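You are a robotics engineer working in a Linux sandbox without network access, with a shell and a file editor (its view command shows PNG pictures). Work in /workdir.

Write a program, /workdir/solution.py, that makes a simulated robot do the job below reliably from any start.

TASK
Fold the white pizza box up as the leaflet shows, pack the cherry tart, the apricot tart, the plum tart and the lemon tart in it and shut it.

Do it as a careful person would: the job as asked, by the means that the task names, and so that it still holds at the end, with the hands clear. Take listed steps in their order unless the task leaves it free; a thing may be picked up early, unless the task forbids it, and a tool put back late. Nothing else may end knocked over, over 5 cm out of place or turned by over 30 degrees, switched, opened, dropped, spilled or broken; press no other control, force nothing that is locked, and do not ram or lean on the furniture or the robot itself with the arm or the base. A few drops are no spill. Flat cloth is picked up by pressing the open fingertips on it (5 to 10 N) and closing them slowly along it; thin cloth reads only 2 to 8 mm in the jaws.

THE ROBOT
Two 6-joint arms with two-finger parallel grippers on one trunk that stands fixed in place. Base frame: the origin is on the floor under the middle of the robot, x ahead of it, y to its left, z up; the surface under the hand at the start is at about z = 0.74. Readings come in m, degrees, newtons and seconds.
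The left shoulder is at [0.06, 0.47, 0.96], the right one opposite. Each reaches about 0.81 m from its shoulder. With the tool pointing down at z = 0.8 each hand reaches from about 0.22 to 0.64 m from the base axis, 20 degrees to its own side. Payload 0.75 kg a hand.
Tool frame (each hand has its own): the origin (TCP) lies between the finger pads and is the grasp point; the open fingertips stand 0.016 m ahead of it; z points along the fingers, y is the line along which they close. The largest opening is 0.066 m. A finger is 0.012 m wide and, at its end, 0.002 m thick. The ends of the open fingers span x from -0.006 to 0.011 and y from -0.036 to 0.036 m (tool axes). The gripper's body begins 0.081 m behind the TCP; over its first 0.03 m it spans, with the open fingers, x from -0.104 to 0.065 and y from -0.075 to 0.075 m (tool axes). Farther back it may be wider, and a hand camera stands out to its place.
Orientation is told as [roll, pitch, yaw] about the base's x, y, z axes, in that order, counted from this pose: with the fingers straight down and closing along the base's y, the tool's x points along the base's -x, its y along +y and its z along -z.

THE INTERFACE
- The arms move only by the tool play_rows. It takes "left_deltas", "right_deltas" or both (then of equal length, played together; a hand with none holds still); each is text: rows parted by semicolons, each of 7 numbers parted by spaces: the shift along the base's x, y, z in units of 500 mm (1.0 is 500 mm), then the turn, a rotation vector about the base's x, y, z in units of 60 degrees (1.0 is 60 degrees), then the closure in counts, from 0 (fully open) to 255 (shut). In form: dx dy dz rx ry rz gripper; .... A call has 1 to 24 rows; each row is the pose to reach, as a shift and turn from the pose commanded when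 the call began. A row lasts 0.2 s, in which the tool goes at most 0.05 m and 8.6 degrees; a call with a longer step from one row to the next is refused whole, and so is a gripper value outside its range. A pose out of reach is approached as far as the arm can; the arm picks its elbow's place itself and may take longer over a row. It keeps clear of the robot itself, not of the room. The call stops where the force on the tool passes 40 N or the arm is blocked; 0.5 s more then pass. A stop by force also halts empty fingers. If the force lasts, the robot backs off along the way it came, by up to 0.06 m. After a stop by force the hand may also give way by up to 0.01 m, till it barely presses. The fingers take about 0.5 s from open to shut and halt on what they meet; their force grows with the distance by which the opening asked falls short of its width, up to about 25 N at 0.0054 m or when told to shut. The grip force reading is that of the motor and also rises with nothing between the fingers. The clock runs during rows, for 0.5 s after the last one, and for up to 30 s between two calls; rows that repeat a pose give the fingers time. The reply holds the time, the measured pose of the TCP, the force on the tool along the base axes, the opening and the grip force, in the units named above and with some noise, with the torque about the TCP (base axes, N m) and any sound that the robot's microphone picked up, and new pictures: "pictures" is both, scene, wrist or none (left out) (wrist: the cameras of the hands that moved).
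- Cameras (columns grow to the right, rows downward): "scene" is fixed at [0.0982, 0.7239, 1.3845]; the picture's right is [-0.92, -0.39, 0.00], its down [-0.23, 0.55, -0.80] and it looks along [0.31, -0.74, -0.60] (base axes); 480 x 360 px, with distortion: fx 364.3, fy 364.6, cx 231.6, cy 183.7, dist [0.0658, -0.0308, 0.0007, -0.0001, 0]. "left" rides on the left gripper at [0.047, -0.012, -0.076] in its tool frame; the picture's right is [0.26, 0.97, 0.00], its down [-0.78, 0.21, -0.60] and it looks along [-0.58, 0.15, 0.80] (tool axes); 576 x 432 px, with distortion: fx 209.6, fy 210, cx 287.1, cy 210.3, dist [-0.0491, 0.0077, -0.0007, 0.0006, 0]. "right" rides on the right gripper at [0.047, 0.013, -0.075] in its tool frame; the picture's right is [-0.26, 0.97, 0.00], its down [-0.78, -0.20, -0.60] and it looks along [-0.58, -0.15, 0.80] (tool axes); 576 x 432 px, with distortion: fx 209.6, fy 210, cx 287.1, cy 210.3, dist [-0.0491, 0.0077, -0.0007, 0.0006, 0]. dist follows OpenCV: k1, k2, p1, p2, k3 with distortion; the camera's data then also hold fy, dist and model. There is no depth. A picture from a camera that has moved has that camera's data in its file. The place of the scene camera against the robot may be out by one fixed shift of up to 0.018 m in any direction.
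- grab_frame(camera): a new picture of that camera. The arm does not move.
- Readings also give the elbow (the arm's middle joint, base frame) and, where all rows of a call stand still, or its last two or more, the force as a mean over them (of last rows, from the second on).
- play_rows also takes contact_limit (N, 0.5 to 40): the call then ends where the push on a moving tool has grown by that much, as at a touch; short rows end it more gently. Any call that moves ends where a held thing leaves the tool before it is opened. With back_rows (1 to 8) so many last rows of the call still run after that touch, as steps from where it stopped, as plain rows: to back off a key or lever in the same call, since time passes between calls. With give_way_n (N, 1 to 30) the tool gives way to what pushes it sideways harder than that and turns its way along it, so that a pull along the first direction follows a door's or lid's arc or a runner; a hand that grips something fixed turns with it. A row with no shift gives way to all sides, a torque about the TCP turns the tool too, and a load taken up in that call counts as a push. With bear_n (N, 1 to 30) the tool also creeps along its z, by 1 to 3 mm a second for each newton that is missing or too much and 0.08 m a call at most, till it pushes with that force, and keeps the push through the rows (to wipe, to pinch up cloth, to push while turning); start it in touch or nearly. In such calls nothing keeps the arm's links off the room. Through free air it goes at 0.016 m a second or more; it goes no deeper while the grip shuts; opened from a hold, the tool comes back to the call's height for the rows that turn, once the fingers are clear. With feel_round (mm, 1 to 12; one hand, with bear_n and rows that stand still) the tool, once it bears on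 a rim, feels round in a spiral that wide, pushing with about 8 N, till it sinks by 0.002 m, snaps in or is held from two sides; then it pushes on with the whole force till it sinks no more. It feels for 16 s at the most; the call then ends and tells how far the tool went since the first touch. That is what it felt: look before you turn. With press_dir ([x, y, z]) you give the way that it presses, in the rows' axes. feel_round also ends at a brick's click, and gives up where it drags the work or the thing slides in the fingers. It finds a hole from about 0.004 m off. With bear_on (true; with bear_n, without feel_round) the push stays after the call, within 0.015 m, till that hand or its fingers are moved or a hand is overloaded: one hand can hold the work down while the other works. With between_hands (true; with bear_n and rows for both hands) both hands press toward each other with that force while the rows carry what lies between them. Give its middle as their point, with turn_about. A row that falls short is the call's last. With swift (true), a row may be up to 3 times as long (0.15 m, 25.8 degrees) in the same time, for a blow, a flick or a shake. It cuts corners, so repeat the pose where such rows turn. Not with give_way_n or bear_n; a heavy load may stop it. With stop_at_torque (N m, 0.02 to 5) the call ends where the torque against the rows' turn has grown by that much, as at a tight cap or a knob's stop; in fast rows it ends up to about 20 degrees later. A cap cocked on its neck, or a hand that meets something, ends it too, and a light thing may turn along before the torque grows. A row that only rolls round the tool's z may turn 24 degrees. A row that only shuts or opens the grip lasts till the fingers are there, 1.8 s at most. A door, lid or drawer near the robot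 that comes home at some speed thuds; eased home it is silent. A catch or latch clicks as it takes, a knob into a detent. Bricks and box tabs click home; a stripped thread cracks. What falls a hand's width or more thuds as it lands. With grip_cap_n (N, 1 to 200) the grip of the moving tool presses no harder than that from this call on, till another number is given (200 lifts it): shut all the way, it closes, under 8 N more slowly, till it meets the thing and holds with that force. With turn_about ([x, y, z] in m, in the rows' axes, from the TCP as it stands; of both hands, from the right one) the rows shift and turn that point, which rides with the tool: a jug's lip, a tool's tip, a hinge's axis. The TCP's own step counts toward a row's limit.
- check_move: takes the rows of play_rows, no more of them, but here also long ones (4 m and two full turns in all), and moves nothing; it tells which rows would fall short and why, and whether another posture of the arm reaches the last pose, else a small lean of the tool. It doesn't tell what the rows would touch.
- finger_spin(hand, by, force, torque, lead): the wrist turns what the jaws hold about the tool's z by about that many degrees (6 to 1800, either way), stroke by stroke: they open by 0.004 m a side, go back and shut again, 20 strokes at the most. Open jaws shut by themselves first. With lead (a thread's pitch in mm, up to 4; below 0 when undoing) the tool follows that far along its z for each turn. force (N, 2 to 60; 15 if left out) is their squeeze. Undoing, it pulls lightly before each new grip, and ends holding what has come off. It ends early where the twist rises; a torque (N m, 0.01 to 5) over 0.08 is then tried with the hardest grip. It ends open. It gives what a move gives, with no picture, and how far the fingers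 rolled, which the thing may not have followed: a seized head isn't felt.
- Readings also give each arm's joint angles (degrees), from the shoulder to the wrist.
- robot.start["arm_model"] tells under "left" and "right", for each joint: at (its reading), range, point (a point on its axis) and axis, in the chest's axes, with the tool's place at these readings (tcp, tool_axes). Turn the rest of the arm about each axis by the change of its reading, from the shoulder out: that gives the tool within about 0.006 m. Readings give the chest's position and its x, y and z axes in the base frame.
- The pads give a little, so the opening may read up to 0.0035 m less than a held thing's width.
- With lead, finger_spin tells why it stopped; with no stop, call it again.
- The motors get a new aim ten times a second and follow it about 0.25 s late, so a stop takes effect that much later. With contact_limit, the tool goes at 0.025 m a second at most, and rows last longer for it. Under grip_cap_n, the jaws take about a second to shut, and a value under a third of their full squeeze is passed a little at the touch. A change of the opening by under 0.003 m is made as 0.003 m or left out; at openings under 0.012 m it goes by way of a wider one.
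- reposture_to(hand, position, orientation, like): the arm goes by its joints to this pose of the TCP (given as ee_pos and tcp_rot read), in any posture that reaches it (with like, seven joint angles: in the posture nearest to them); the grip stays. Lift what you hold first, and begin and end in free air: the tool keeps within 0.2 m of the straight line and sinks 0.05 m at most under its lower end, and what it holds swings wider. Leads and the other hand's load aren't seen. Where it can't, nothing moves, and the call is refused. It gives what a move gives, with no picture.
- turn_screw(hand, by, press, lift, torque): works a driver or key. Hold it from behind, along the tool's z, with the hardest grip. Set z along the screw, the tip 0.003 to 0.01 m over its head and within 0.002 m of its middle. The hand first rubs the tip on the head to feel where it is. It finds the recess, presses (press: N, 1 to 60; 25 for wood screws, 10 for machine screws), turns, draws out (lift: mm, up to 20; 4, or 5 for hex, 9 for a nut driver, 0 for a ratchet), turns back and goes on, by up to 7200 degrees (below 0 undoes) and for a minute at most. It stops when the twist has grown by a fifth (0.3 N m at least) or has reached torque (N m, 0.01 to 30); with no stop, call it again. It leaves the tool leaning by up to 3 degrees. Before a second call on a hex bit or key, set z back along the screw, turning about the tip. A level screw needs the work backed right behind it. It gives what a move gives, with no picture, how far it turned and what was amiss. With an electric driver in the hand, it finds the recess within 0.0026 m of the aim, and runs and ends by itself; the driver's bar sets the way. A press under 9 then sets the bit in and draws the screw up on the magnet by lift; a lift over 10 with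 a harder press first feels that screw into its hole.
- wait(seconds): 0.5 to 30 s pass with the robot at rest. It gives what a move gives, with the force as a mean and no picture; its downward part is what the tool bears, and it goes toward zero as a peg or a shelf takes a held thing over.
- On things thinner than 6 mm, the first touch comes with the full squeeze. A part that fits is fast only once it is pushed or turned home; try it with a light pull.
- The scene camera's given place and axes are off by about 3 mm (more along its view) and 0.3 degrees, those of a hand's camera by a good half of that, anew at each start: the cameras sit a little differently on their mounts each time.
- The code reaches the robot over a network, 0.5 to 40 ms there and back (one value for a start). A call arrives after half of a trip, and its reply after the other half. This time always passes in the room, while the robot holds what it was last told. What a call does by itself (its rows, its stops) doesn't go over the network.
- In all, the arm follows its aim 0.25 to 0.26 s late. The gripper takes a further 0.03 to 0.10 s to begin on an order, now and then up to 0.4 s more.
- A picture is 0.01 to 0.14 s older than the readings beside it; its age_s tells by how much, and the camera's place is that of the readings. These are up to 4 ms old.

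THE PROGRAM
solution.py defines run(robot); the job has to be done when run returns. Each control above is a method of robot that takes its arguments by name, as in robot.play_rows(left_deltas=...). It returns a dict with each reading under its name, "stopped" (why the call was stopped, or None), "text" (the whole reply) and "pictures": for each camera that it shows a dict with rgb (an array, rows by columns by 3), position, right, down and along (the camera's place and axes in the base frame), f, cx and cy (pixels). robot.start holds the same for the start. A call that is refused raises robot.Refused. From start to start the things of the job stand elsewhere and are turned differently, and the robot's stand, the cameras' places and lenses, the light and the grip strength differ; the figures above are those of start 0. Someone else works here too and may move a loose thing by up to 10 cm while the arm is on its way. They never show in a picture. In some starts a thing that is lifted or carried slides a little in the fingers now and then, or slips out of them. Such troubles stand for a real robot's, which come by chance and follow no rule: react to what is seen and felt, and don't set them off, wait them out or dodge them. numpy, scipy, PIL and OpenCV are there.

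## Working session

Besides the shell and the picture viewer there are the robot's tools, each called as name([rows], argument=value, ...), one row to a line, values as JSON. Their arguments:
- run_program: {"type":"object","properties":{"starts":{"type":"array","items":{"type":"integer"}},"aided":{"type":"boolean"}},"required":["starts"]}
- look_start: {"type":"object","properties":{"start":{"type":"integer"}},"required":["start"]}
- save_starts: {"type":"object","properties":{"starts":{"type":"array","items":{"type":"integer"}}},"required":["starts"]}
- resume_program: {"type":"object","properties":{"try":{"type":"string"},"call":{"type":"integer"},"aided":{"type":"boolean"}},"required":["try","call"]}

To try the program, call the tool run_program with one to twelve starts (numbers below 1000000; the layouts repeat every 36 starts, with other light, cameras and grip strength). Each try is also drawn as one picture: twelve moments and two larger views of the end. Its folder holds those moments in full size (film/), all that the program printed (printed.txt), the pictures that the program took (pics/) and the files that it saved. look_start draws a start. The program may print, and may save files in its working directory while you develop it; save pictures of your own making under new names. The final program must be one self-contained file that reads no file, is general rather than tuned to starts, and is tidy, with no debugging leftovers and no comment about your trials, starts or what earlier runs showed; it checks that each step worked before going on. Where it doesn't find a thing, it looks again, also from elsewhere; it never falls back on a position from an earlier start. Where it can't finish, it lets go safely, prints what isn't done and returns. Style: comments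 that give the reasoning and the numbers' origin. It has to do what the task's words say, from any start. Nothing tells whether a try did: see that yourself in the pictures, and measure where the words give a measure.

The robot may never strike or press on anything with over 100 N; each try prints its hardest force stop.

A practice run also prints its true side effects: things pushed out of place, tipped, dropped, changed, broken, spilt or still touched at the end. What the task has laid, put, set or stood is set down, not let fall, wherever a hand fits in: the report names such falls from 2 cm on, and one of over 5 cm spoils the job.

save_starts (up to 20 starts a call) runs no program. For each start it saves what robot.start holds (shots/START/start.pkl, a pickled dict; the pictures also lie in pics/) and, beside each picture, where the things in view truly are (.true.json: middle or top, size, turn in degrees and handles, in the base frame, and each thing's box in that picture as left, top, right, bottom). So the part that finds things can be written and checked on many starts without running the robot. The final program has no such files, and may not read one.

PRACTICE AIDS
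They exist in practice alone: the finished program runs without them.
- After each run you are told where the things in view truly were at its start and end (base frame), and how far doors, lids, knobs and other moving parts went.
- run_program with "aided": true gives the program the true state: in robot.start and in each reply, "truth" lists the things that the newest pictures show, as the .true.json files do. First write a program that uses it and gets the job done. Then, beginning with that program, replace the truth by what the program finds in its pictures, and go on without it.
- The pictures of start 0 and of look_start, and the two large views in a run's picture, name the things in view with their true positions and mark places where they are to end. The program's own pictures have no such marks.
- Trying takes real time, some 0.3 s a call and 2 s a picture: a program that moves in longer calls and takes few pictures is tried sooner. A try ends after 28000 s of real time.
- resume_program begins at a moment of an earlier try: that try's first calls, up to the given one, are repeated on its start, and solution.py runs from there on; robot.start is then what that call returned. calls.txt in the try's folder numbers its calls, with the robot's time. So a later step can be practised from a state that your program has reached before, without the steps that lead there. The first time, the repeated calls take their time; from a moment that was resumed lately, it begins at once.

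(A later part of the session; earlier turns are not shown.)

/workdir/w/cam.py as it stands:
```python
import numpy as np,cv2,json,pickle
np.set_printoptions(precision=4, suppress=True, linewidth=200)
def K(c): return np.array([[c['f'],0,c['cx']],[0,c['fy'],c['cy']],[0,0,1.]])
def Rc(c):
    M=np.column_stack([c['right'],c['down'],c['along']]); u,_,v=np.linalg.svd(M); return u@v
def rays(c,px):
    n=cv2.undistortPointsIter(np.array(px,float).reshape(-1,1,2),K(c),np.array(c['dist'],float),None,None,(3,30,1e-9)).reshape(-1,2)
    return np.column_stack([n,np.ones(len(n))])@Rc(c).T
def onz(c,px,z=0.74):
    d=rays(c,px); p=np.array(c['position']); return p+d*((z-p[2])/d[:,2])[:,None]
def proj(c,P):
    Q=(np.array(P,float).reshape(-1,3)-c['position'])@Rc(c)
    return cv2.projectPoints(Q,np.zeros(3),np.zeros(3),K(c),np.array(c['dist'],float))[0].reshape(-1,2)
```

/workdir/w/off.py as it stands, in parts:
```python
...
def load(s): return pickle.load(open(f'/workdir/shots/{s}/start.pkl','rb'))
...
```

```bash
cd /workdir && for n in 31 32 35 36 37 43 42 46 44 49 57 59; do echo "#### e$n"; cat src/e$n.py; done
```

```text
#### e31
def experiment(P):
    rig = restore(P, '/workdir/runs/047_start8', 'pinched'); W = rig.world; a = rig.arms['right']
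    recover(rig); unhold(rig, 'left', 70)
    o, i = tips(rig, 'right'); print(o, i)
    corner = np.array([o[1] + 96.6, 49.]); depth = 49 - (o[2] - ZOFF)
    def pose(t, N):
        s, c = np.sin(t * DEG), np.cos(t * DEG); h = (depth + 9.6 * s) / c; w = 9.6 * c + h * s
        return front_pose(W, corner[0] - depth * s, corner[1] - depth * c, t, w, 0, (0, N))
    def go(tag, stride=.004, **kw):
        try: rig.move(stride, **kw)
        except Halted: recover(rig)
        print(tips(rig, 'right'), '%.1f' % (a.width / MM), force(rig, 'right'), force(rig, 'left'), P.log[-1]['rep']['right_finger_force']); snap(rig, tag, 'right')
    go('t0', right=[pose(0, 12)], grip_cap_n=14)
    R = ylean(W, -30)
    rig.move(.03, left=[(W.at(-130, 30, 100), R, 0), (W.at(-125, 30, 40), R, 0)]); rig.learn('left')
    for x, f in ((-99, 3), (-97, 8), (-96, 14)):
        go('near', .006, left=[(W.at(x, 30, 40), R, 0, W.towards(f, 0))])
    for t, N in ((8, 12), (16, 14), (24, 14)):
        go(f't{t}', right=[pose(t, N)], grip_cap_n=20)
    checkpoint(rig, 'rolled')
    for cap in (12, 8, 6, 4, 3, 2):
        go(f'cap{cap}', right=[pose(24, 14)] * 3, grip_cap_n=cap)
#### e32
def experiment(P):
    rig = restore(P, '/workdir/runs/047_start8', 'pinched'); W = rig.world; a = rig.arms['right']
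    recover(rig); unhold(rig, 'left', 70)
    o, i = tips(rig, 'right'); print(o, i)
    def pose(N, ask=0): return front_pose(W, o[1] + 96.6, o[2] - ZOFF, 0, 9, ask, (0, N))
    def go(tag, stride=.004, **kw):
        try: rig.move(stride, **kw)
        except Halted: recover(rig)
        print(tips(rig, 'right')[1], tips(rig, 'left')[0], '%.1f' % (a.width / MM), force(rig, 'right'), force(rig, 'left'), P.log[-1]['rep']['right_finger_force']); snap(rig, tag, 'right')
    go('t0', right=[pose(3)], grip_cap_n=20)
    R = lean(W, 22, -35, (0, -1, 0))
    rig.move(.03, left=[(W.at(0, 120, 150), ylean(W, -30), 0)])
    jumpto(rig, 'left', W.at(-80, 0, 120), R)
    rig.move(.02, left=[(W.at(-72, -88, 75), R, 0)]); rig.learn('left'); show(rig, 'left')
    y = i[1] - 4
    for z, f in ((60, 0), (56, 6), (55, 14), (55, 22)):
        go('press', left=[(W.at(-72, y, z), R, 0, -UP * f)])
    snap(rig, 'press', 'left')
    checkpoint(rig, 'pressed')
    go('open', right=[pose(0, 13)] * 3, grip_cap_n=200)
    go('open', right=[pose(0, 20)] * 3)
    for f in (14, 8, 4, 0): go('ease', left=[(W.at(-72, y, 55), R, 0, -UP * f)])
#### e35
def experiment(P):
    rig = restore(P, '/workdir/runs/037_start8', 'ears'); W = rig.world
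    rig.move(left=[(W.at(0, 220, 130), ylean(W, -30), 0)])
    c = Crease(rig, 'right', (0, -144.6), (0, -1), -1); c.level = 5.5
    c.move(c.pose(0, 66, 66, rise=80, inset=8), c.pose(0, 66, 66, rise=25, inset=8), stride=.03); rig.learn('right'); sync(rig, 'right')
    D = 7.5; L = 54.4 + D; t = -np.degrees(2.4 / L)
    c.move(c.pose(t, L, 66, inset=D, rise=8), c.pose(t, L, 66, inset=D), c.pose(t, L, 66, 6, D), stride=.004)
    c.level = c.inner_tip()[1]; crep(c, 'touch', False)
    c.move(*[c.pose(t, L, L, 6, D)] * 2)
    d = c.inner_tip()[0]
    c.move(c.pose(t, L, L, 20, d))
    c.move(*[c.pose(t, L, 0, 20, d)] * 5, grip_cap_n=10); crep(c, 'pinch', False)
    c.move(c.pose(20, c.width - 1.5, 0, 19, d), c.pose(35, c.width - 4, 0, 16, d), stride=.005); crep(c, 'a35')
    w = c.width
    c.move(c.pose(14, w + 3, 0, 10, d), c.pose(14, w + 3, 66, 4, d), c.pose(14, 66, 66, 0, d, 3), c.pose(0, 66, 66, 0, d, 60), stride=.01); crep(c, 'rest')
    hold(rig, 'left', 0, 30, -30, 20); sync(rig, 'right', 'left')
    checkpoint(rig, 'bitten')
    F = Front(rig); F.bias[0] = -1.5
    rig.move(.02, right=[front_pose(W, -120, 70, -20, 30), front_pose(W, -116, 20, -55, 30)], grip_cap_n=200); rig.learn('right')
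    F.go('low', [(-114, 6, -55, 30)], gain=(.8, .8))
    F.go('in', [(-112, 5, -55, 30), (-94, 5, -55, 30)], gain=(.8, .5))
    F.go('up', [(-75, 14, -55, 30, None, (1, -1.5)), (-52, 19, -52, 30, None, (2, -2))], gain=(.8, .5), pic=True)
    F.go('tips', [(-44, 17, -50, 16, None, (1, -2))], gain=(.8, .5), pic=True)
    F.go('clamp', [(-43.5, 17, -50, 2, 0, (0, -2))] * 3, gain=(0, 0), pic=True)
    checkpoint(rig, 'clamp'); print(F.bias)
    F.go('r-20', [(-46, 11, -20, 2, 0, (-1, 3))], gain=(0, 0))
    F.go('r10', [(-48.5, 5, 10, 2, 0, (0, 5))], gain=(0, 0))
    F.go('r35', [(-48.5, 4, 35, 2, 0, (0, 7))], gain=(0, 0), pic=True)
    F.go('back', [(-48.5, 4, -10, 2, 0, (0, 3))], gain=(0, 0))
    checkpoint(rig, 'creased')
    F.go('open', [(-48.5, 6, -10, 2, 20, (0, 0))] * 2 + [(-60, 80, -10, 2, 20, (0, 0))], gain=(0, 0))
#### e36
def link(phi, sigma, r, d=36):
    top = np.interp(sigma, [66, 100, 130, 160, 180], [59, 60, 80, 85, 70])
    u = lambda a: np.array([-np.cos(a * DEG), np.sin(a * DEG)]); n = lambda a: -u(a + 90)
    o = np.array([0, 1.4]) + r * u(phi) + 1.4 * n(phi)
    i = np.array([0, 1.4]) + 48 * u(phi) + 6.8 * u(phi + top) + d * u(phi + sigma) + 1.4 * n(phi + sigma)
    return o, i
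def experiment(P):
    rig = restore(P, '/workdir/runs/056_start8', 'creased'); W = rig.world
    F = Front(rig); F.bias[:] = 2, 1
    def lifted(b, f, ask=0):
        t = b * DEG
        return (-48.5 * np.cos(t), 2.5 + 48.5 * np.sin(t), b - 20 if b < 35 else 15, 2, ask, (f * np.sin(t), -f * np.cos(t)))
    F.go('lift', [lifted(b, min(b / 4, 4)) for b in range(10, 51, 10)], gain=(.5, .5))
    F.go('down', [lifted(b, 0) for b in (35, 25)], gain=(0, 0))
    p = lifted(25, 0, 24); F.go('free', [p, p, (p[0] - 15, p[1] + 70) + p[2:]], .015, gain=(0, 0))
    F.bias[:] = -1, 0
    rig.move(.02, right=[front_pose(W, -100, 110, -20, 66), front_pose(W, -110, 44, -62, 66)]); rig.learn('right')
    F.go('under', [(-62, 14, -62, 66), (-38, 10, -62, 66)], gain=(0, .5))
    def arc(b):
        t = b * DEG; f = 4.2
        return (-40 * np.cos(t) - 1.4 * np.sin(t), 1.4 + 40 * np.sin(t) - 1.4 * np.cos(t), -62, 66, None, (f * np.sin(t), -f * np.cos(t)))
    F.go('arc60', [arc(b) for b in range(24, 61, 6)], gain=(.8, .5))
    F.go('arc72', [arc(b) for b in (66, 72)], gain=(.8, .5))
    F.go('arc80', [arc(b) for b in (76, 80)], gain=(.8, .5), pic=True)
    checkpoint(rig, 'arc'); print(F.bias)
    def at(phi, s, r, push, sq=0): return two(*link(phi, s, r), push, sq)
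    F.go('touch', [at(80, 40, 40, (4.2, 0))] * 3 + [at(80, 66, 40, (4, 0))])
    F.go('s85', [at(82, s, 40, (2, 3)) for s in (75, 85)])
    F.go('s100', [at(84, s, 40, (0, 5)) for s in (92, 100)])
    F.go('s110', [at(86, s, 38, (0, 6)) for s in (105, 110)], pic=True)
    checkpoint(rig, 'flat'); print(F.bias)
    unhold(rig, 'left', 80); snap(rig, 'free', 'left')
    R = ylean(W, -30)
    rig.move(.03, left=[(W.at(-130, 30, 85), R, 0), (W.at(-125, 30, 40), R, 0)]); rig.learn('left')
    for x, f in ((-101, 1.5), (-97, 2)):
        rig.move(.006, left=[(W.at(x, 30, 40), R, 0, W.towards(f, 0))]); snap(rig, 'near', 'left', 'right')
    rig.move(.02, left=[(W.at(-125, 30, 40), R, 0), (W.at(-125, 30, 90), R, 0)]); snap(rig, 'left it', 'left', 'right')
    checkpoint(rig, 'near')
    R = lean(W, 15, -35, (0, 1, 0))
    rig.move(.03, left=[(W.at(128, 50, 90), R, 0), (W.at(128, 50, 40), R, 0)]); rig.learn('left')
    for x, f in ((105, 1.5), (101, 2)):
        rig.move(.006, left=[(W.at(x, 50, 40), R, 0, W.towards(-f, 0))]); snap(rig, 'far', 'left', 'right')
    checkpoint(rig, 'far')
#### e37
def link(phi, sigma, r, d=36):
    top = np.interp(sigma, [66, 100, 130, 160, 180], [59, 83, 80, 85, 70])
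    u = lambda a: np.array([-np.cos(a * DEG), np.sin(a * DEG)]); n = lambda a: -u(a + 90)
    o = np.array([0, 1.4]) + r * u(phi) + 1.4 * n(phi)
    i = np.array([0, 1.4]) + 48 * u(phi) + 6.8 * u(phi + top) + d * u(phi + sigma) + 1.4 * n(phi + sigma)
    return o, i
def experiment(P):
    rig = restore(P, '/workdir/runs/057_start8', 'flat'); W = rig.world
    F = Front(rig); F.bias[:] = .8, .2; F.N = 18
    def at(s, f, d=36, sq=0):
        i = link(89, s, 40, d)[1]; return two(link(89, s, i[1] - 1.4)[0], i, (0, f), sq)
    for s, f, d in ((120, 7, 36), (130, 7, 36), (140, 7, 37), (150, 6, 38), (160, 5, 40), (168, 4, 41)):
        F.go(f's{s}', [at(s - 5, f, d), at(s, f, d)], .005, gain=(.5, .5), pic=True)
        if s == 160: checkpoint(rig, 's160')
    checkpoint(rig, 's168'); print(F.bias)
    p = at(178, 4, 41); F.go('pinch', [p[:4] + (0, p[5])] * 4, pic=True)
    print(P.log[-3]['rep']['text'])
    checkpoint(rig, 'pinched')
    F.go('open', [p[:4] + (24, (0, 0))] * 3, pic=True)
#### e43
def experiment(P):
    rig = restore(P, '/workdir/runs/058_start8', 'pinched'); W = rig.world
    def go(tag, stride=.004, cams=('left',), **kw):
        try: rig.move(stride, **kw)
        except Halted as e: print('HALT', e); recover(rig)
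        print(W.local(rig.arms['right'].tip_pose()[0]), force(rig, 'right'), 'w%.1f' % (rig.arms['right'].width / MM), P.log[-1]['rep']['right_finger_force'], end=' ')
        snap(rig, tag, *cams); print('    ', foot(P))
    p, R = rig.arms['right'].tip_pose()
    for cap, dz in ((13, 0), (7, 0), (5, 0), (4, 0), (4, 2), (4, 4), (4, 6), (3, 8)):
        go(f'cap{cap} {dz}', right=[(p - UP * dz * MM, R, 0, -UP * (3 if dz else 0))] * 3, grip_cap_n=cap)
#### e42
def experiment(P):
    rig = restore(P, '/workdir/runs/062_start8', 'end'); W = rig.world
    def go(tag, stride=.004, cams=('left',), **kw):
        try: rig.move(stride, **kw)
        except Halted as e: print('HALT', e); recover(rig)
        print(force(rig, 'right'), 'w%.1f' % (rig.arms['right'].width / MM), P.log[-1]['rep']['right_finger_force'], end=' ')
        snap(rig, tag, *cams); print('    ', foot(P))
    R = ylean(W, 0); p = W.at(0, -92.5, 14)
    go('down', right=[(p, R, 0, -UP * 8)] * 4)
    go('open', right=[(p, R, 0, -UP * 8)] + [(p, R, .024)] * 3, grip_cap_n=200)
    go('up', .02, right=[(p + UP * .08, R, .024)])
    R = lean(W, 0, 0, (1, 0, 0))
    jumpto(rig, 'right', W.at(0, -93, 100), R); sync(rig, 'right', 'left')
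    rig.move(.02, right=[(W.at(0, -93, 66), R, .03)]); rig.learn('right')
    for z, f in ((58, 0), (56, 6), (55, 12), (54, 18), (54, 24)):
        go(f'press{f}', right=[(W.at(0, -93, z), R, .03, -UP * f)], cams=('left',))
    go('off', .01, right=[(W.at(0, -93, 55), R, .03), (W.at(0, -93, 90), R, .03)])
    checkpoint(rig, 'off')
#### e46
def experiment(P):
    rig = restore(P, '/workdir/runs/065_start8', 'wing-1'); W = rig.world
    jumpto(rig, 'right', W.at(0, -20, 100), ylean(W, 25)); hold(rig, 'right', 0, -30, 25, 14)
    R = ylean(W, -25); jumpto(rig, 'left', W.at(0, 130, 110), R); sync(rig, 'left', 'right')
    for s, lasts in ((-1, (140, 147, 154)), (1, (154,))):
        def path(angles): return [(W.at(s * (91.5 - 38 * np.sin(t * DEG)), 93.2 + 38 * np.cos(t * DEG), 25), R, 0) for t in angles]
        p = path([40])[0]
        rig.move(.03, left=[(p[0] + UP * .07, R, 0), p])
        for last in lasts:
            rig.move(.012, left=path(np.linspace(50, last, 10))); snap(rig, 'swept%d' % last, 'left', 'right')
            rig.move(.02, left=path(np.linspace(last, 45, 7))); snap(rig, 'rest', 'left', 'right')
        rig.move(.03, left=[(p[0] + UP * .07, R, 0)])
    checkpoint(rig, 'ears')
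#### e44
def experiment(P):
    rig = restore(P, '/workdir/runs/063_start8', 'off'); W = rig.world
    rig.move(left=[(W.at(0, 150, 120), lean(W, 0, -10, (1, 0, 0)), .05)])
    for s, flip in ((1, 1), (-1, -1)):
        c = Crease(rig, 'left', (s * 86.9, 250), (s, 0), flip); c.level = 5.8
        c.move(c.pose(0, 42, 52, rise=90), c.pose(0, 42, 52, rise=25), stride=.03); rig.learn('left'); sync(rig, 'left')
        first_bite(c, 40); second_bite(c, 40); d = deep_grip(c, 40); checkpoint(rig, 'deep%d' % s); overbend(c, d, 40, r=22)
        sync(rig, 'left', 'scene')
        checkpoint(rig, 'wing%d' % s)
#### e49
def experiment(P):
    rig = restore(P, '/workdir/runs/067_start8', 'ears'); W = rig.world
    unhold(rig, 'right', 90)
    for s in (-1, 1):
        c = Crease(rig, 'left', (s * 86.9, 250), (s, 0), s); c.level = 5.8
        jumpto(rig, 'left', *c.pose(10, 0, rise=120)[:2]); sync(rig, 'left')
        press_over(c, 40, 80.5, 155); press_off(c, 40, 155)
        checkpoint(rig, 'wing%d' % s)
#### e57
def experiment(P):
    rig = restore(P, '/workdir/runs/073_start8', 'wing1'); W = rig.world
    c = Crease(rig, 'left', (0, 327.4), (0, 1), 1); c.level = 5.8
    c.move(c.pose(0, 42, 52, rise=90), c.pose(0, 42, 52, rise=25), stride=.03); rig.learn('left'); sync(rig, 'left')
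    first_bite(c, 40); second_bite(c, 40); d = deep_grip(c, 40)
    c.move(c.pose(8, 2, 0, 12, d), c.pose(-30, 2, 0, 12, d), c.pose(-30, 14, 24, 0, d + 4, 6), wall_pose(c, 60, 80, -25, 24), stride=.01); crep(c, 'released')
    sync(rig, 'left', 'scene'); checkpoint(rig, 'flap')
    hold(rig, 'right', 0, 40, 35, 10)
    def up(b, ask=0):
        u = np.array([np.cos(b * DEG), np.sin(b * DEG)]); y, z = np.array([96.6, 4]) + 172 * u + 20 * np.array([-u[1], u[0]])
        return (W.at(-87.6, y, z), lean(W, 0, -10 + b * .3, (1, 0, 0)), ask)
    p = up(0, .024); jumpto(rig, 'left', p[0] + UP * .09, p[1]); rig.move(.02, left=[(p[0] + UP * .05,) + p[1:], p, up(0), up(0), up(0), up(0)], grip_cap_n=12)
    rig.move(.02, left=[up(v) for v in np.arange(5, 71, 5)]); snap(rig, 'lift', 'scene')
    rig.move(.02, left=[up(v) for v in np.arange(65, 19, -5)])
    p = up(20, .024); rig.move(.02, left=[p, p, (p[0] - p[1][:, 2] * .08,) + p[1:]]); snap(rig, 'free', 'scene')
    def one(b, r=205): return (W.at(0, 96.6 + r * np.cos(b * DEG) + 3 * np.sin(b * DEG), 4 + r * np.sin(b * DEG)), ylean(W, -np.interp(b, [60, 90], [55, 35])), 0)
    def two(f, a=150): return (W.at(0, 96.6 - a * np.cos(f * DEG) + 3 * np.sin(f * DEG), 52 + a * np.sin(f * DEG) + 3 * np.cos(f * DEG)), ylean(W, -35), 0)
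    rig.move(.03, left=[(W.at(0, 380, 200), ylean(W, -45), 0), (W.at(0, 380, 60), ylean(W, -55), 0), (W.at(0, 340, 40), ylean(W, -55), 0), one(10)])
    rig.move(.02, left=[one(v) for v in range(15, 91, 5)] + [two(v) for v in (85, 80, 75, 70)]); snap(rig, 'up', 'scene')
    rig.move(.02, left=[one(b) for b in (90, 75, 60, 45, 33)])
    unhold(rig, 'right', 120)
    rig.move(left=[(W.at(0, 340, 120), ylean(W, -55), 0), (W.at(0, 350, 240), ylean(W, -30), 0)])
    sync(rig, 'right', 'scene'); checkpoint(rig, 'open')
    jumpto(rig, 'right', W.at(0, -330, 160), ylean(W, 0))
    for name, hand, slot, tilt in (('cherry', 'left', (35, 36), 18), ('apricot', 'right', (33, -30), 12), ('plum', 'left', (-33, 36), 15), ('lemon', 'right', (-33, -30), 12)):
        a = rig.arms[hand]; foot_ = a.chain.point[0]
        def axes(p):
            r = unit((p - foot_) * [1, 1, 0]); return frame(r * np.sin(tilt * DEG) - UP * np.cos(tilt * DEG), np.cross(UP, r))
        def spot(): return np.r_[np.array(P.truth[name + ' tart']['centre'][:2]) + OFFSET, TABLE + .010]
        for attempt in range(3):
            p0 = spot(); jumpto(rig, hand, p0 + UP * .12, axes(p0))
            R = axes(p0); p = p0 + R[:, 2] * [1, 1, 0] * .008
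            rig.move(.015, **{hand: [(p - R[:, 2] * .04, R, .066)]}); rig.learn(hand); P.grab_frame(camera=hand)
            if np.linalg.norm(spot() - p0) > .003: print('moved'); continue
            rig.move(.01, **{hand: [(p, R, .066)]}); P.grab_frame(camera=hand)
            if np.linalg.norm(spot() - p0) < .006: break
            print('moved late')
        rig.move(**{hand: [(p, R, 0)] * 6}, grip_cap_n=2.5); print('g', P.log[-1]['rep'][hand + '_finger_force'], a.width)
        goal = W.at(*slot, 10 + 2.8); R2 = axes(goal); goal = goal + R2[:, 2] * [1, 1, 0] * .008
        high = .24 if hand == 'left' else .1
        rig.move(.02, **{hand: [(p + UP * .03, R)]}); jumpto(rig, hand, p + UP * high, R)
        rig.move(.03, **{hand: [(goal + UP * high + (W.towards(0, .12) if hand == 'left' else 0), R2), (goal + UP * .07, R2)]}); rig.learn(hand)
        rig.move(.008, **{hand: [(goal, R2, 0, -UP * 2)]}); print('g', P.log[-1]['rep'][hand + '_finger_force'], a.width)
        rig.move(.01, **{hand: [(goal, R2, .060)] * 3 + [(goal + UP * .06, R2, .060)]})
        rig.move(.03, **{hand: [(goal + UP * high + (W.towards(0, .12) if hand == 'left' else 0), R2), (p + UP * high, R)]})
    checkpoint(rig, 'packed')
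    jumpto(rig, 'left', W.at(0, 360, 160), ylean(W, -55)); jumpto(rig, 'right', W.at(0, -200, 120), ylean(W, 45))
    rig.move(.03, left=[(W.at(0, 320, 100), ylean(W, -55), 0), one(30)], right=[(W.at(0, -190, 120), ylean(W, 45), 0)], grip_cap_n=200)
    rig.move(.02, left=[one(v) for v in range(40, 91, 5)])
    rig.move(.012, left=[two(v, np.interp(v, [45, 65], [110, 150])) for v in np.arange(85, 29, -5)]); sync(rig, 'right', 'scene')
    checkpoint(rig, 'f30')
#### e59
def experiment(P):
    rig = restore(P, '/workdir/runs/084_start8', 'f30'); W = rig.world
    R = ylean(W, 24); L = ylean(W, -35)
    def two(f, a): return W.at(0, 97.5 - a * np.cos(f * DEG) + 3 * np.sin(f * DEG), 49.4 + ZOFF + a * np.sin(f * DEG) + 2.6 * np.cos(f * DEG))
    bias = {h: np.zeros(3) for h in HANDS}
    def go(tag, y, z, H, f, a=60, N=3):
        want = {'right': W.at(0, y - 2, z + ZOFF), 'left': two(f, a)}
        rig.move(.005, right=[(want['right'] + bias['right'], R, 0, W.towards(0, H))], left=[(want['left'] + bias['left'], L, 0, -UP * N)])
        for h in HANDS:
            e = want[h] - rig.arms[h].tip_pose()[0]; bias[h] += .6 * e; print(h[0], e / MM, end=' ')
        snap(rig, tag, 'right', 'scene')
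    rig.move(.02, right=[(W.at(0, -150, 120), R, 0), (W.at(0, -125, 94), R, 0)]); rig.learn('right')
    rig.move(.008, left=[(two(22, 60), L, 0, -UP * 2)])
    go('start', -116, 91, 0, 22)
    go('touch', -108, 88, 1, 22)
    go('mid', -96, 70, 3, 22)
    go('late', -88, 66, 4, 22)
    go('end', -84, 63, 4, 22, N=4)
    go('down', -84, 56, 4, 15, N=5)
    go('in', -84, 55, 4, 9, N=6)
    checkpoint(rig, 'in')
    rig.move(.006, right=[(W.at(0, -100, 62), R, 0)]); snap(rig, 'free', 'right')
    rig.move(.015, right=[(W.at(0, -100, 100), R, 0), (two(14, 168), R, 0)]); snap(rig, 'over', 'right')
    rig.move(.015, left=[(W.at(0, 60, 90), L, 0), (W.at(0, 160, 130), L, 0)]); snap(rig, 'alone', 'right')
    for f in (6, 3, 1, 0, -1, -2):
        rig.move(.005, right=[(two(f, 168), R, 0, -UP * 3)]); print(force(rig, 'right'), end=' '); snap(rig, 'p%d' % f, 'right', 'scene')
    rig.move(.01, right=[(two(3, 168), R, 0), (W.at(0, -150, 130), R, 0)]); snap(rig, 'off', 'right', 'scene', 'left')
    checkpoint(rig, 'shut')
    for k in range(2): P.wait(seconds=30); snap(rig, 'wait', 'scene', 'right')
```

```bash
cd /workdir && for r in 056 057 058 064; do echo "#### $r"; cat runs/${r}_start8/out.txt | sed -E 's/ \??(zzz)=[-0-9.]+//g' | cut -c1-260; done
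```

```text
#### 056
3 sync q0.78 off [-1.2  6.4] yaw0.3 box(407.0 -63.0 741.0 y0.0 t0.0) top=1.0 ?side+=75.0 fe+=73.1 be+=73.6 wing+=0.3 ?side-=74.8 fe-=75.1 ?be-=75.2
touch inset 7.6 z 5.1 w66.0 g 0.0 [-2.8 -3.4  3.5] | 
pinch inset 6.0 z 4.8 w60.8 g 8.7 [ 1.1  0.9 17.4] | 
a35 inset 3.3 z 6.4 w51.2 g 0.1 [-3.7 -2.5 13.4] | 9 a35 box(407.0 -62.0 742.0 y0.0 t0.0) top=5.5 inner=10.4 ?side+=75.0 fe+=73.1 be+=73.4 wing+=0.3 ?side-=74.8 fe-=75.0 ?be-=75.2
rest inset 6.6 z 64.4 w66.0 g 0.0 [ 6.9  6.8 -1.5] | 11 rest box(410.0 -55.0 742.0 y1.0 t0.0) top=4.5 inner=7.6 ?side+=75.0 fe+=73.0 be+=73.3 wing+=0.3 ?side-=74.8 fe-=74.9 be-=75.0
14 hold l tip [-0.1 31.1  5. ] lag [ 0.2  0.3 -0.2] F [-2.5  0.9 18.7] w0.0 q [46. 53. 71. 38. 40. 27.]
16 sync q0.67 off [-0.1  5.6] yaw0.9 box(410.0 -56.0 741.0 y1.0 t0.0) top=4.5 inner=7.6 side+=75.0 fe+=73.0 be+=73.3 ?wing+=0.3 side-=74.8 fe-=74.9 be-=75.0
CHECKPOINT bitten 16
low e [1.1 0.7] bias [-0.6  0.6] w30.1 [-0.6 -0.9 -1.8] g 0.1 | 19 low box(410.0 -56.0 741.0 y1.0 t0.0) top=4.5 inner=7.6 side+=75.0 fe+=73.0 be+=73.3 ?wing+=0.3 side-=74.8 fe-=74.9 be-=75.0
in e [ 0.5 -0.4] bias [-0.2  0.4] w30.1 [ 3.  -0.4 -2.3] g 0.4 | 21 in box(410.0 -56.0 741.0 y1.0 t0.0) top=4.6 inner=7.6 side+=75.0 fe+=73.0 be+=73.3 ?wing+=0.3 side-=74.8 fe-=74.9 be-=75.0
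up e [3.3 1.9] bias [2.4 1.3] w30.7 [ 5.9 -3.9 -6.6] g 1.9 | 24 up box(410.0 -56.0 741.0 y1.0 t0.0) front=15.3 top=10.3 inner=12.3 side+=75.0 fe+=73.0 be+=73.3 ?wing+=0.3 side-=74.8 fe-=74.9 be-=75.0
tips e [ 1.2 -0.1] bias [3.3 1.3] w16.1 [ 3.4 -3.4 -3.1] g 1.8 | 27 tips box(410.0 -56.0 741.0 y1.0 t0.0) front=22.2 top=8.8 inner=10.0 side+=75.0 fe+=73.0 be+=73.3 ?wing+=0.3 side-=74.8 fe-=74.9 be-=75.0
clamp e [-1.7 -3.5] bias [3.3 1.3] w2.5 [-1.  -3.5 -1.9] g 30.9 | 30 clamp box(410.0 -56.0 741.0 y1.0 t0.0) front=26.6 top=12.7 inner=7.0 side+=75.0 fe+=73.0 be+=73.3 ?wing+=0.3 side-=74.8 fe-=74.9 be-=75.0
CHECKPOINT clamp 30
[3.3 1.3]
r-20 e [ 1.  -2.2] bias [3.3 1.3] w3.4 [-2.4 -5.3  3.2] g 31.4 | 32 r-20 box(410.0 -55.0 741.0 y1.0 t0.0) front=15.8 top=53.8 inner=7.9 side+=75.0 fe+=73.0 be+=73.3 ?wing+=0.3 side-=74.8 fe-=74.9 be-=75.0
r10 e [ 0.4 -0.7] bias [3.3 1.3] w2.5 [ 0.7 -3.   3. ] g 30.7 | 34 r10 box(410.0 -55.0 741.0 y1.0 t0.0) front=3.1 top=95.0 inner=6.8 side+=75.0 fe+=73.0 be+=73.3 ?wing+=0.3 side-=74.8 fe-=74.9 be-=75.0
r35 e [-0.4 -0.7] bias [3.3 1.3] w2.5 [14.3 14.7  4.3] g 30.9 | 37 r35 box(410.0 -55.0 741.0 y1.0 t0.0) top=112.7 inner=14.3 side+=75.0 fe+=73.8 be+=73.3 ?wing+=0.3 side-=74.8 fe-=74.9 be-=75.0
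back e [1.4 0. ] bias [3.3 1.3] w2.2 [9.3 1.6 3.2] g 31.2 | 39 back box(410.0 -55.0 741.0 y1.0 t0.0) top=75.9 inner=7.2 side+=75.0 fe+=73.7 be+=73.3 ?wing+=0.3 side-=74.8 fe-=74.9 be-=75.0
CHECKPOINT creased 39
open e [ 3.8 -1.5] bias [3.3 1.3] w20.1 [ 6.4  4.7 -0.1] g 0.0 | 41 open box(410.0 -55.0 741.0 y1.0 t0.0) front=9.3 top=58.9 inner=7.7 side+=75.0 fe+=73.7 be+=73.3 ?wing+=0.3 side-=74.8 fe-=74.9 be-=75.0
#### 057
lift e [-1.2 -2.8] bias [ 1.4 -0.4] w2.2 [ 8.1  3.5 -2.8] g 31.5 | 2 lift box(410.0 -55.0 741.0 y1.0 t0.0) front=51.9 top=49.9 inner=5.7 side+=74.1 fe+=75.4 be+=73.3 side-=74.5 fe-=75.7 be-=75.0
down e [ 1.1 -1.1] bias [ 1.4 -0.4] w2.2 [ 1.6 -2.5 -0.8] g 30.6 | 4 down box(410.0 -55.0 741.0 y1.0 t0.0) front=23.9 top=67.2 inner=5.8 side+=74.1 fe+=73.7 be+=73.3 side-=74.5 fe-=75.6 be-=75.0
free e [ 8.6 -1.4] bias [ 1.4 -0.4] w24.2 [10.1  8.7  0. ] g 0.1 | 6 free box(410.0 -55.0 741.0 y1.0 t0.0) front=23.3 top=59.1 inner=6.3 side+=74.1 fe+=73.7 be+=73.3 side-=74.5 fe-=75.6 be-=75.0
under e [0.1 0.9] bias [-1.   0.4] w66.0 [ 2.8  1.4 -2.1] g 0.0 | 9 under box(410.0 -55.0 741.0 y1.0 t0.0) front=23.3 top=59.1 inner=6.4 side+=74.1 fe+=73.7 be+=73.3 side-=74.5 fe-=75.6 be-=74.9
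arc60 e [ 1.5 -0.1] bias [0.2 0.4] w66.0 [-1.5 -4.9 -2.7] g 0.0 | 11 arc60 box(410.0 -55.0 741.0 y1.0 t0.0) front=57.8 top=59.0 inner=6.4 side+=73.4 fe+=77.7 be+=73.3 side-=74.1 fe-=78.1 be-=74.9
arc72 e [-1.7 -0.4] bias [-1.2  0.2] w66.0 [-0.5 -2.6 -3.1] g 0.2 | 13 arc72 box(410.0 -55.0 741.0 y1.0 t0.0) front=74.0 top=57.7 inner=6.4 side+=73.3 fe+=84.7 be+=73.3 side-=74.0 fe-=84.2 be-=74.9
arc80 e [ 0.5 -0.1] bias [-0.8  0.2] w66.0 [ 1.6 -3.7 -4.2] g 0.1 | 16 arc80 box(410.0 -55.0 741.0 y1.0 t0.0) front=78.7 top=54.4 inner=6.4 side+=73.3 fe+=89.6 be+=73.2 side-=74.0 fe-=89.1 be-=74.9
CHECKPOINT arc 16
[-0.8  0.2]
touch e [-0.6 -1. ] bias [-1.3  0.2] w47.4 [ 0.5 -2.4 -3.3] g 0.3 | 18 touch box(410.0 -55.0 741.0 y1.0 t0.0) front=80.4 top=55.8 inner=9.3 side+=74.4 fe+=92.9 be+=73.2 side-=74.9 fe-=92.4 be-=74.9
s85 e [ 0.8 -1.6] bias [-0.6  0.2] w47.4 [3.2 0.  2.1] g 0.1 | 20 s85 box(410.0 -55.0 741.0 y1.0 t0.0) front=83.4 top=65.4 inner=12.9 side+=78.5 fe+=101.9 be+=73.2 side-=78.7 fe-=101.5 be-=74.9
s100 e [2.5 1.2] bias [1.4 0.2] w44.3 [-1.  -0.9  2.2] g 0.4 | 22 s100 box(410.0 -55.0 741.0 y1.0 t0.0) front=81.9 top=83.2 inner=16.7 side+=87.9 fe+=103.1 be+=73.2 side-=87.9 fe-=103.3 be-=74.9
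s110 e [-0.7 -1.2] bias [0.8 0.2] w42.2 [-7.2 -6.6  4.2] g 2.4 | 25 s110 box(410.0 -55.0 741.0 y1.0 t0.0) front=87.0 top=85.8 inner=17.9 side+=91.6 fe+=107.4 be+=73.2 side-=91.6 fe-=107.9 be-=74.9
CHECKPOINT flat 25
[0.8 0.2]
27 free box(410.0 -55.0 741.0 y1.0 t0.0) front=87.0 top=85.8 inner=17.9 side+=91.6 fe+=107.2 be+=73.2 side-=91.6 fe-=107.5 be-=74.9
31 near box(411.0 -55.0 741.0 y1.0 t0.0) front=86.9 top=86.1 inner=17.9 side+=91.6 ?fe+=107.2 be+=73.2 side-=91.6 fe-=107.0 be-=74.9
34 near box(412.0 -56.0 741.0 y0.0 t0.0) front=86.8 top=86.2 inner=17.9 side+=91.6 ?fe+=107.2 be+=73.2 side-=91.6 fe-=106.8 be-=74.9
37 left it box(412.0 -56.0 741.0 y0.0 t0.0) front=86.8 top=86.2 inner=17.9 side+=91.6 ?fe+=107.2 be+=73.2 side-=91.6 fe-=106.6 be-=74.9
CHECKPOINT near 37
41 far box(412.0 -56.0 741.0 y0.0 t0.0) front=86.6 top=86.5 inner=17.9 side+=91.6 fe+=106.0 be+=73.2 side-=91.6 fe-=106.1 be-=74.9
44 far box(411.0 -55.0 741.0 y1.0 t0.0) front=86.6 top=86.6 inner=17.8 side+=91.6 fe+=105.9 be+=73.2 side-=91.6 fe-=106.0 be-=74.9
CHECKPOINT far 44
#### 058
s120 e [ 1.3 -9. ] bias [ 1.4 -4.3] w41.8 [-13.8 -16.4  11.1] g 7.1 | 3 s120 box(410.0 -55.0 741.0 y1.0 t0.0) front=87.2 top=82.3 inner=24.0 side+=91.7 fe+=106.7 be+=73.2 side-=91.7 fe-=107.2 be-=74.9
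4 STOPPED stopped in row 5 (right hand): the force on the tool passed its limit at 42 N (the readings are from after the stop); the commanded pose is now the measured one
s130 e [  2.4 -13.6] bias [  2.6 -11.1] w43.7 [-2.  -3.3  2.9] g 7.5 | 6 s130 box(410.0 -55.0 741.0 y1.0 t0.0) front=86.2 top=83.9 inner=24.0 side+=91.4 fe+=102.3 be+=73.2 side-=91.6 fe-=103.8 be-=74.9
7 STOPPED stopped in row 6 (right hand): the force on the tool passed its limit at 40 N (the readings are from after the stop); the commanded pose is now the measured one
s140 e [  0.3 -17.5] bias [  2.7 -19.9] w37.8 [-1.8 -2.5  2.3] g 7.5 | 9 s140 box(410.0 -55.0 741.0 y1.0 t0.0) front=88.9 top=81.7 inner=28.7 side+=88.2 fe+=92.2 be+=73.2 side-=91.7 fe-=103.2 be-=74.9
10 STOPPED stopped in row 7 (right hand): the force on the tool passed its limit at 40 N (the readings are from after the stop); the commanded pose is now the measured one
s150 e [ 2.4 -6.7] bias [  4.  -23.2] w36.6 [ 5.8  3.3 -1.5] g 3.3 | 12 s150 box(410.0 -57.0 742.0 y1.0 t0.0) front=88.8 top=96.1 inner=37.7 side+=89.9 fe+=89.5 be+=73.2 side-=89.9 ?fe-=103.2 be-=74.9
s160 e [-2.  9.] bias [  3.  -18.8] w25.7 [-0.7 -0.6  6.5] g 14.4 | 15 s160 box(412.0 -54.0 741.0 y1.0 t0.0) front=89.0 top=96.6 inner=61.9 side+=90.0 fe+=89.6 be+=73.2 side-=90.0 ?fe-=103.2 be-=74.8
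CHECKPOINT s160 15
s168 e [-2.   6.9] bias [  2.  -15.3] w20.1 [2.8 0.4 1.2] g 13.2 | 18 s168 box(412.0 -54.0 741.0 y1.0 t0.0) front=88.6 top=82.9 inner=82.6 side+=89.3 fe+=89.5 be+=73.2 side-=89.3 ?fe-=103.2 be-=74.8
CHECKPOINT s168 18
[  2.  -15.3]
pinch e [-1.8  5.9] bias [  0.6 -15.3] w8.1 [ 0.4 -1.8 -1.6] g 30.2 | 21 pinch box(412.0 -54.0 741.0 y1.0 t0.0) front=89.9 top=72.3 inner=108.0 side+=88.5 fe+=89.6 be+=73.2 side-=88.4 ?fe-=103.2 be-=74.8
time: 289.0
left_ee_pos: [0.4195, -0.0151, 0.7625]
left_tcp_rot: [-32.0, 5.3, 5.6]
left_wrist_force: [-4.7, 3.8, 15.6]
left_moment: [-0.02, 0.03, -0.08]
left_width: 0.0
left_finger_force: 24.5
left_joint angles: [46.0, 52.5, 0.0, 70.6, 37.7, 39.8, 27.2]
left_elbow: [0.2499, 0.273, 1.0951]
right_ee_pos: [0.4216, -0.1395, 0.7596]
right_tcp_rot: [-1.2, -5.2, 5.5]
right_wrist_force: [0.4, -1.8, -1.6]
right_moment: [0.05, 0.12, 0.04]
right_width: 0.0081
right_finger_force: 30.2
right_joint angles: [44.1, 41.6, 0.0, 86.9, -5.6, 48.4, 42.2]
right_elbow: [0.235, -0.3, 1.145]
left joints allow a turn about the tool's z of: [200.0, -140.0]
right joints allow a turn about the tool's z of: [130.0, -210.0]
chest position: [-0.0002, 0.0, 0.9601]
chest axes: [[1.0, 0.0, 0.0002], [0.0, 1.0, -0.0001], [-0.0002, 0.0001, 1.0]]
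stops so far: 3, the hardest at 42 N
CHECKPOINT pinched 21
open e [4.9 2.9] bias [  4.5 -15.3] w24.2 [-9.5 -8.6 -1.8] g 0.2 | 24 open box(412.0 -54.0 741.0 y1.0 t0.0) front=89.7 top=69.7 inner=108.5 side+=88.3 fe+=89.6 be+=73.2 side-=88.3 ?fe-=103.2 be-=74.8
#### 064
[  8.6 -92.5   7.6] [ -1.3  -0.1 -11. ] w8.7 13.7 2 cap13 0 box(412.0 -54.0 742.0 y1.0 t0.0) front=89.9 top=72.3 inner=107.9 side+=88.4 ?fe+=89.6 be+=73.1 side-=88.4 be-=74.8
     foot y-90.29 L48.68
[  8.9 -92.4   7.9] [ -1.4   0.8 -10.9] w9.0 7.2 4 cap7 0 box(412.0 -54.0 742.0 y1.0 t0.0) front=89.9 top=72.4 inner=107.8 side+=88.4 fe+=89.6 be+=73.1 side-=88.4 be-=74.8
     foot y-90.29 L48.66
[  9.1 -92.5   8.2] [ -0.4   0.3 -11.1] w9.0 7.7 6 cap5 0 box(412.0 -54.0 742.0 y1.0 t0.0) front=89.9 top=72.4 inner=107.8 back=0.3 side+=88.4 fe+=89.6 be+=73.1 side-=88.4 be-=74.8
     foot y-90.29 L48.66
[  9.4 -92.6   8.6] [ -3.   -0.9 -10. ] w9.3 4.1 8 cap4 0 box(412.0 -54.0 742.0 y1.0 t0.0) front=89.8 top=72.8 inner=107.4 side+=88.4 fe+=89.6 be+=73.1 side-=88.4 be-=74.8
     foot y-90.28 L48.63
9 TEXT heard: click, click
[  9.3 -92.8   7. ] [ 3.9  5.1 -6.7] w9.3 3.8 10 cap4 2 box(412.0 -54.0 741.0 y1.0 t0.0) front=89.6 top=80.4 inner=100.0 side+=88.7 ?fe+=89.6 be+=73.1 side-=88.7 be-=74.8
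     foot y-90.24 L47.78
[  9.4 -92.8   7. ] [-5.6 -4.1 -5.3] w9.3 3.6 12 cap4 4 box(413.0 -54.0 741.0 y1.0 t0.0) front=89.6 top=80.4 inner=100.0 side+=88.7 ?fe+=89.6 be+=73.1 side-=88.7 be-=74.8
     foot y-90.24 L47.78
[  9.5 -92.7   7. ] [-9.8 -9.1 -3.1] w9.3 4.4 14 cap4 6 box(413.0 -54.0 741.0 y1.0 t0.0) front=89.6 top=80.5 inner=100.0 side+=88.7 ?fe+=89.6 be+=73.1 side-=88.7 be-=74.8
     foot y-90.32 L47.77
[ 10.  -92.5   6.8] [-15.8 -12.6  -0.7] w9.3 3.7 16 cap3 8 box(413.0 -54.0 741.0 y1.0 t0.0) front=89.6 top=80.5 inner=100.0 side+=88.7 ?fe+=89.6 be+=73.1 side-=88.7 be-=74.8
     foot y-90.32 L47.77
```

```bash
cd /workdir && cat w/dump.py w/top.py | head -60; ls w/*.py; python3 - <<'E'
import pickle,numpy as np,cv2
L=pickle.load(open('runs/056_start8/log.pkl','rb'))['log']
a=L[2]['rep']['pictures']['right']['rgb']; b=L[15]['rep']['pictures']['left']['rgb']
cv2.imwrite('w/f1.png',cv2.resize(np.hstack([a,b]),None,fx=1.4,fy=1.4)[:,:,::-1])
import json,glob
print(json.dumps(json.load(open(glob.glob('shots/0/pics/*scene.true.json')[0])))[:1800])
E
for r in 084 087 065; do stat -c '%w %y' runs/${r}_start8/out.txt; tail -2 runs/${r}_start8/calls.txt; ls runs/${r}_start8/pics | wc -l; done
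```

```text
import sys,pickle,cv2,numpy as np
# dump.py rundir out scale cols  call[:cam] ...   (call numbers as in log.pkl, 1-based; a-b ranges)
D=pickle.load(open(sys.argv[1]+'/log.pkl','rb')); L=D['log']; out,sc,cols=sys.argv[2],float(sys.argv[3]),int(sys.argv[4]); ims=[]
for a in sys.argv[5:]:
    k,_,cam=a.partition(':'); lo,_,hi=k.partition('-')
    for i in range(int(lo),min(len(L),int(hi or lo))+1):
        for n,c in ((L[i-1]['rep'] if i else D['start']).get('pictures') or {}).items():
            if cam and n[0] not in cam: continue
            im=cv2.resize(c['rgb'][:,:,::-1],(int(576*sc),int(432*sc)),interpolation=cv2.INTER_CUBIC if sc>1 else cv2.INTER_AREA)
            im=(255*(im/255.)**0.75).astype(np.uint8)
            cv2.putText(im,f"{i} {n} {L[i-1].get('tag','')}",(3,14),0,0.5,(0,255,255),1); ims.append(im)
while len(ims)%cols: ims.append(ims[0]*0)
cv2.imwrite(out,np.vstack([np.hstack(ims[i:i+cols]) for i in range(0,len(ims),cols)]))
import sys; sys.path.insert(0,'w')
from cam import *
ims=[]
for s in map(int,sys.argv[1:]):
    S=pickle.load(open(f'shots/{s}/start.pkl','rb'))
    Y,X=np.meshgrid(np.arange(.7,-.7,-.003),np.arange(.95,-.05,-.003))
    P=np.column_stack([X.ravel(),Y.ravel(),0*X.ravel()+.74])
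    row=[]
    c=S['pictures']['scene']; uv=proj(c,P).astype(np.float32)
    im=cv2.remap(c['rgb'][:,:,::-1].copy(),uv[:,0].reshape(X.shape),uv[:,1].reshape(X.shape),cv2.INTER_CUBIC)
    im=(255*(im/255.)**.55).astype(np.uint8)
    for x in np.arange(0,.9,.2): cv2.line(im,(0,int((.95-x)/.003)),(8,int((.95-x)/.003)),(0,0,255),1); cv2.putText(im,'%.1f'%x,(10,int((.95-x)/.003)+4),0,.35,(0,0,255))
    for y in (-.47,.47): cv2.circle(im,(int((.7-y)/.003),int(.89/.003)),int(.575/.003),(0,255,0),1)
    cv2.putText(im,str(s),(200,20),0,.6,(0,255,255),2); ims.append(im)
while len(ims)%3: ims.append(ims[0]*0)
cv2.imwrite('w/a.png',np.vstack([np.hstack(ims[i:i+3]) for i in range(0,len(ims),3)]))
w/cam.py
w/crop.py
w/dbgview.py
w/dump.py
w/err.py
w/err2.py
w/fing.py
w/fit0.py
w/fit1.py
w/geo.py
w/k.py
w/k2.py
w/lag.py
w/lag2.py
w/off.py
w/rect.py
w/stiff.py
w/stiff2.py
w/t1.py
w/tile.py
w/tips.py
w/top.py
w/wrench.py
w/wrench2.py
{"time_s": 0.0, "things": [{"name": "white pizza box", "centre": [0.393, 0.02, 0.741], "size": [0.183, 0.193, 0.003], "yaw": 28.0, "tilt": 0, "foot_top_z": [0.74, 0.743], "box": [195, 179, 269, 230]}, {"name": "cherry tart", "centre": [0.42, 0.368, 0.751], "size": [0.056, 0.056, 0.022], "yaw": 51.0, "tilt": 0, "foot_top_z": [0.74, 0.762], "box": [133, 283, 162, 311]}, {"name": "white pizza box inside", "top": [0.392, 0.022, 0.743], "size": [0.156, 0.156], "yaw": 28.0}, {"name": "apricot tart", "centre": [0.357, -0.462, 0.751], "size": [0.056, 0.056, 0.022], "yaw": -123.0, "tilt": 0, "foot_top_z": [0.74, 0.762]}, {"name": "plum tart", "centre": [0.512, 0.344, 0.751], "size": [0.056, 0.056, 0.022], "yaw": -88.0, "tilt": 0, "foot_top_z": [0.74, 0.762], "box": [103, 261, 131, 286]}, {"name": "lemon tart", "centre": [0.501, -0.327, 0.751], "size": [0.056, 0.056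, 0.022], "yaw": -112.0, "tilt": 0, "foot_top_z": [0.74, 0.762], "box": [232, 127, 248, 139]}, {"name": "white pizza box right back ear", "centre": [0.437, 0.181, 0.741], "handles": [[0.424, 0.197, 0.741]], "moves": "turns", "axis": [0.88, 0.47, 0.0], "pivot": [0.451, 0.157, 0.741], "now": 0.0, "shut_open": [90.0, 0.0], "box": [177, 228, 195, 246]}, {"name": "white pizza box back wall", "centre": [0.336, 0.127, 0.741], "moves": "turns", "axis": [0.88, 0.47, 0.0], "pivot": [0.347, 0.105, 0.741], "now": -0.0, "shut_open": [90.0, 0.0], "box": [196, 224, 273, 244]}, {"name": "white pizza box left front ear", "centre": [0.349, -0.142, 0.741], "handles": [[0.368, -0.158, 0.741]], "moves": "turns", "axis": [-0.88, -0.47, 0.0], "pivot": [0.335, -0.117, 0.741], "now": -0.0, "shut_open": [90.0, 0.0], "box": [255, 167, 273, 180]}, {"name": "white pizza box left side", "centre": [0.291, -0.034, 0.741], "moves": "turns", "axis": [-
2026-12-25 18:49:56.791970678 +0000 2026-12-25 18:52:40.487976661 +0000
604 804.8 s grab_frame
605 804.8 s grab_frame
52
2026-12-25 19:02:06.735997357 +0000 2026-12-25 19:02:59.919999301 +0000
661 898.8 s grab_frame
662 898.8 s grab_frame
74
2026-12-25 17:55:05.327850378 +0000 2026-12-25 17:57:00.215854577 +0000
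438 522.6 s grab_frame
439 522.7 s grab_frame
62
```

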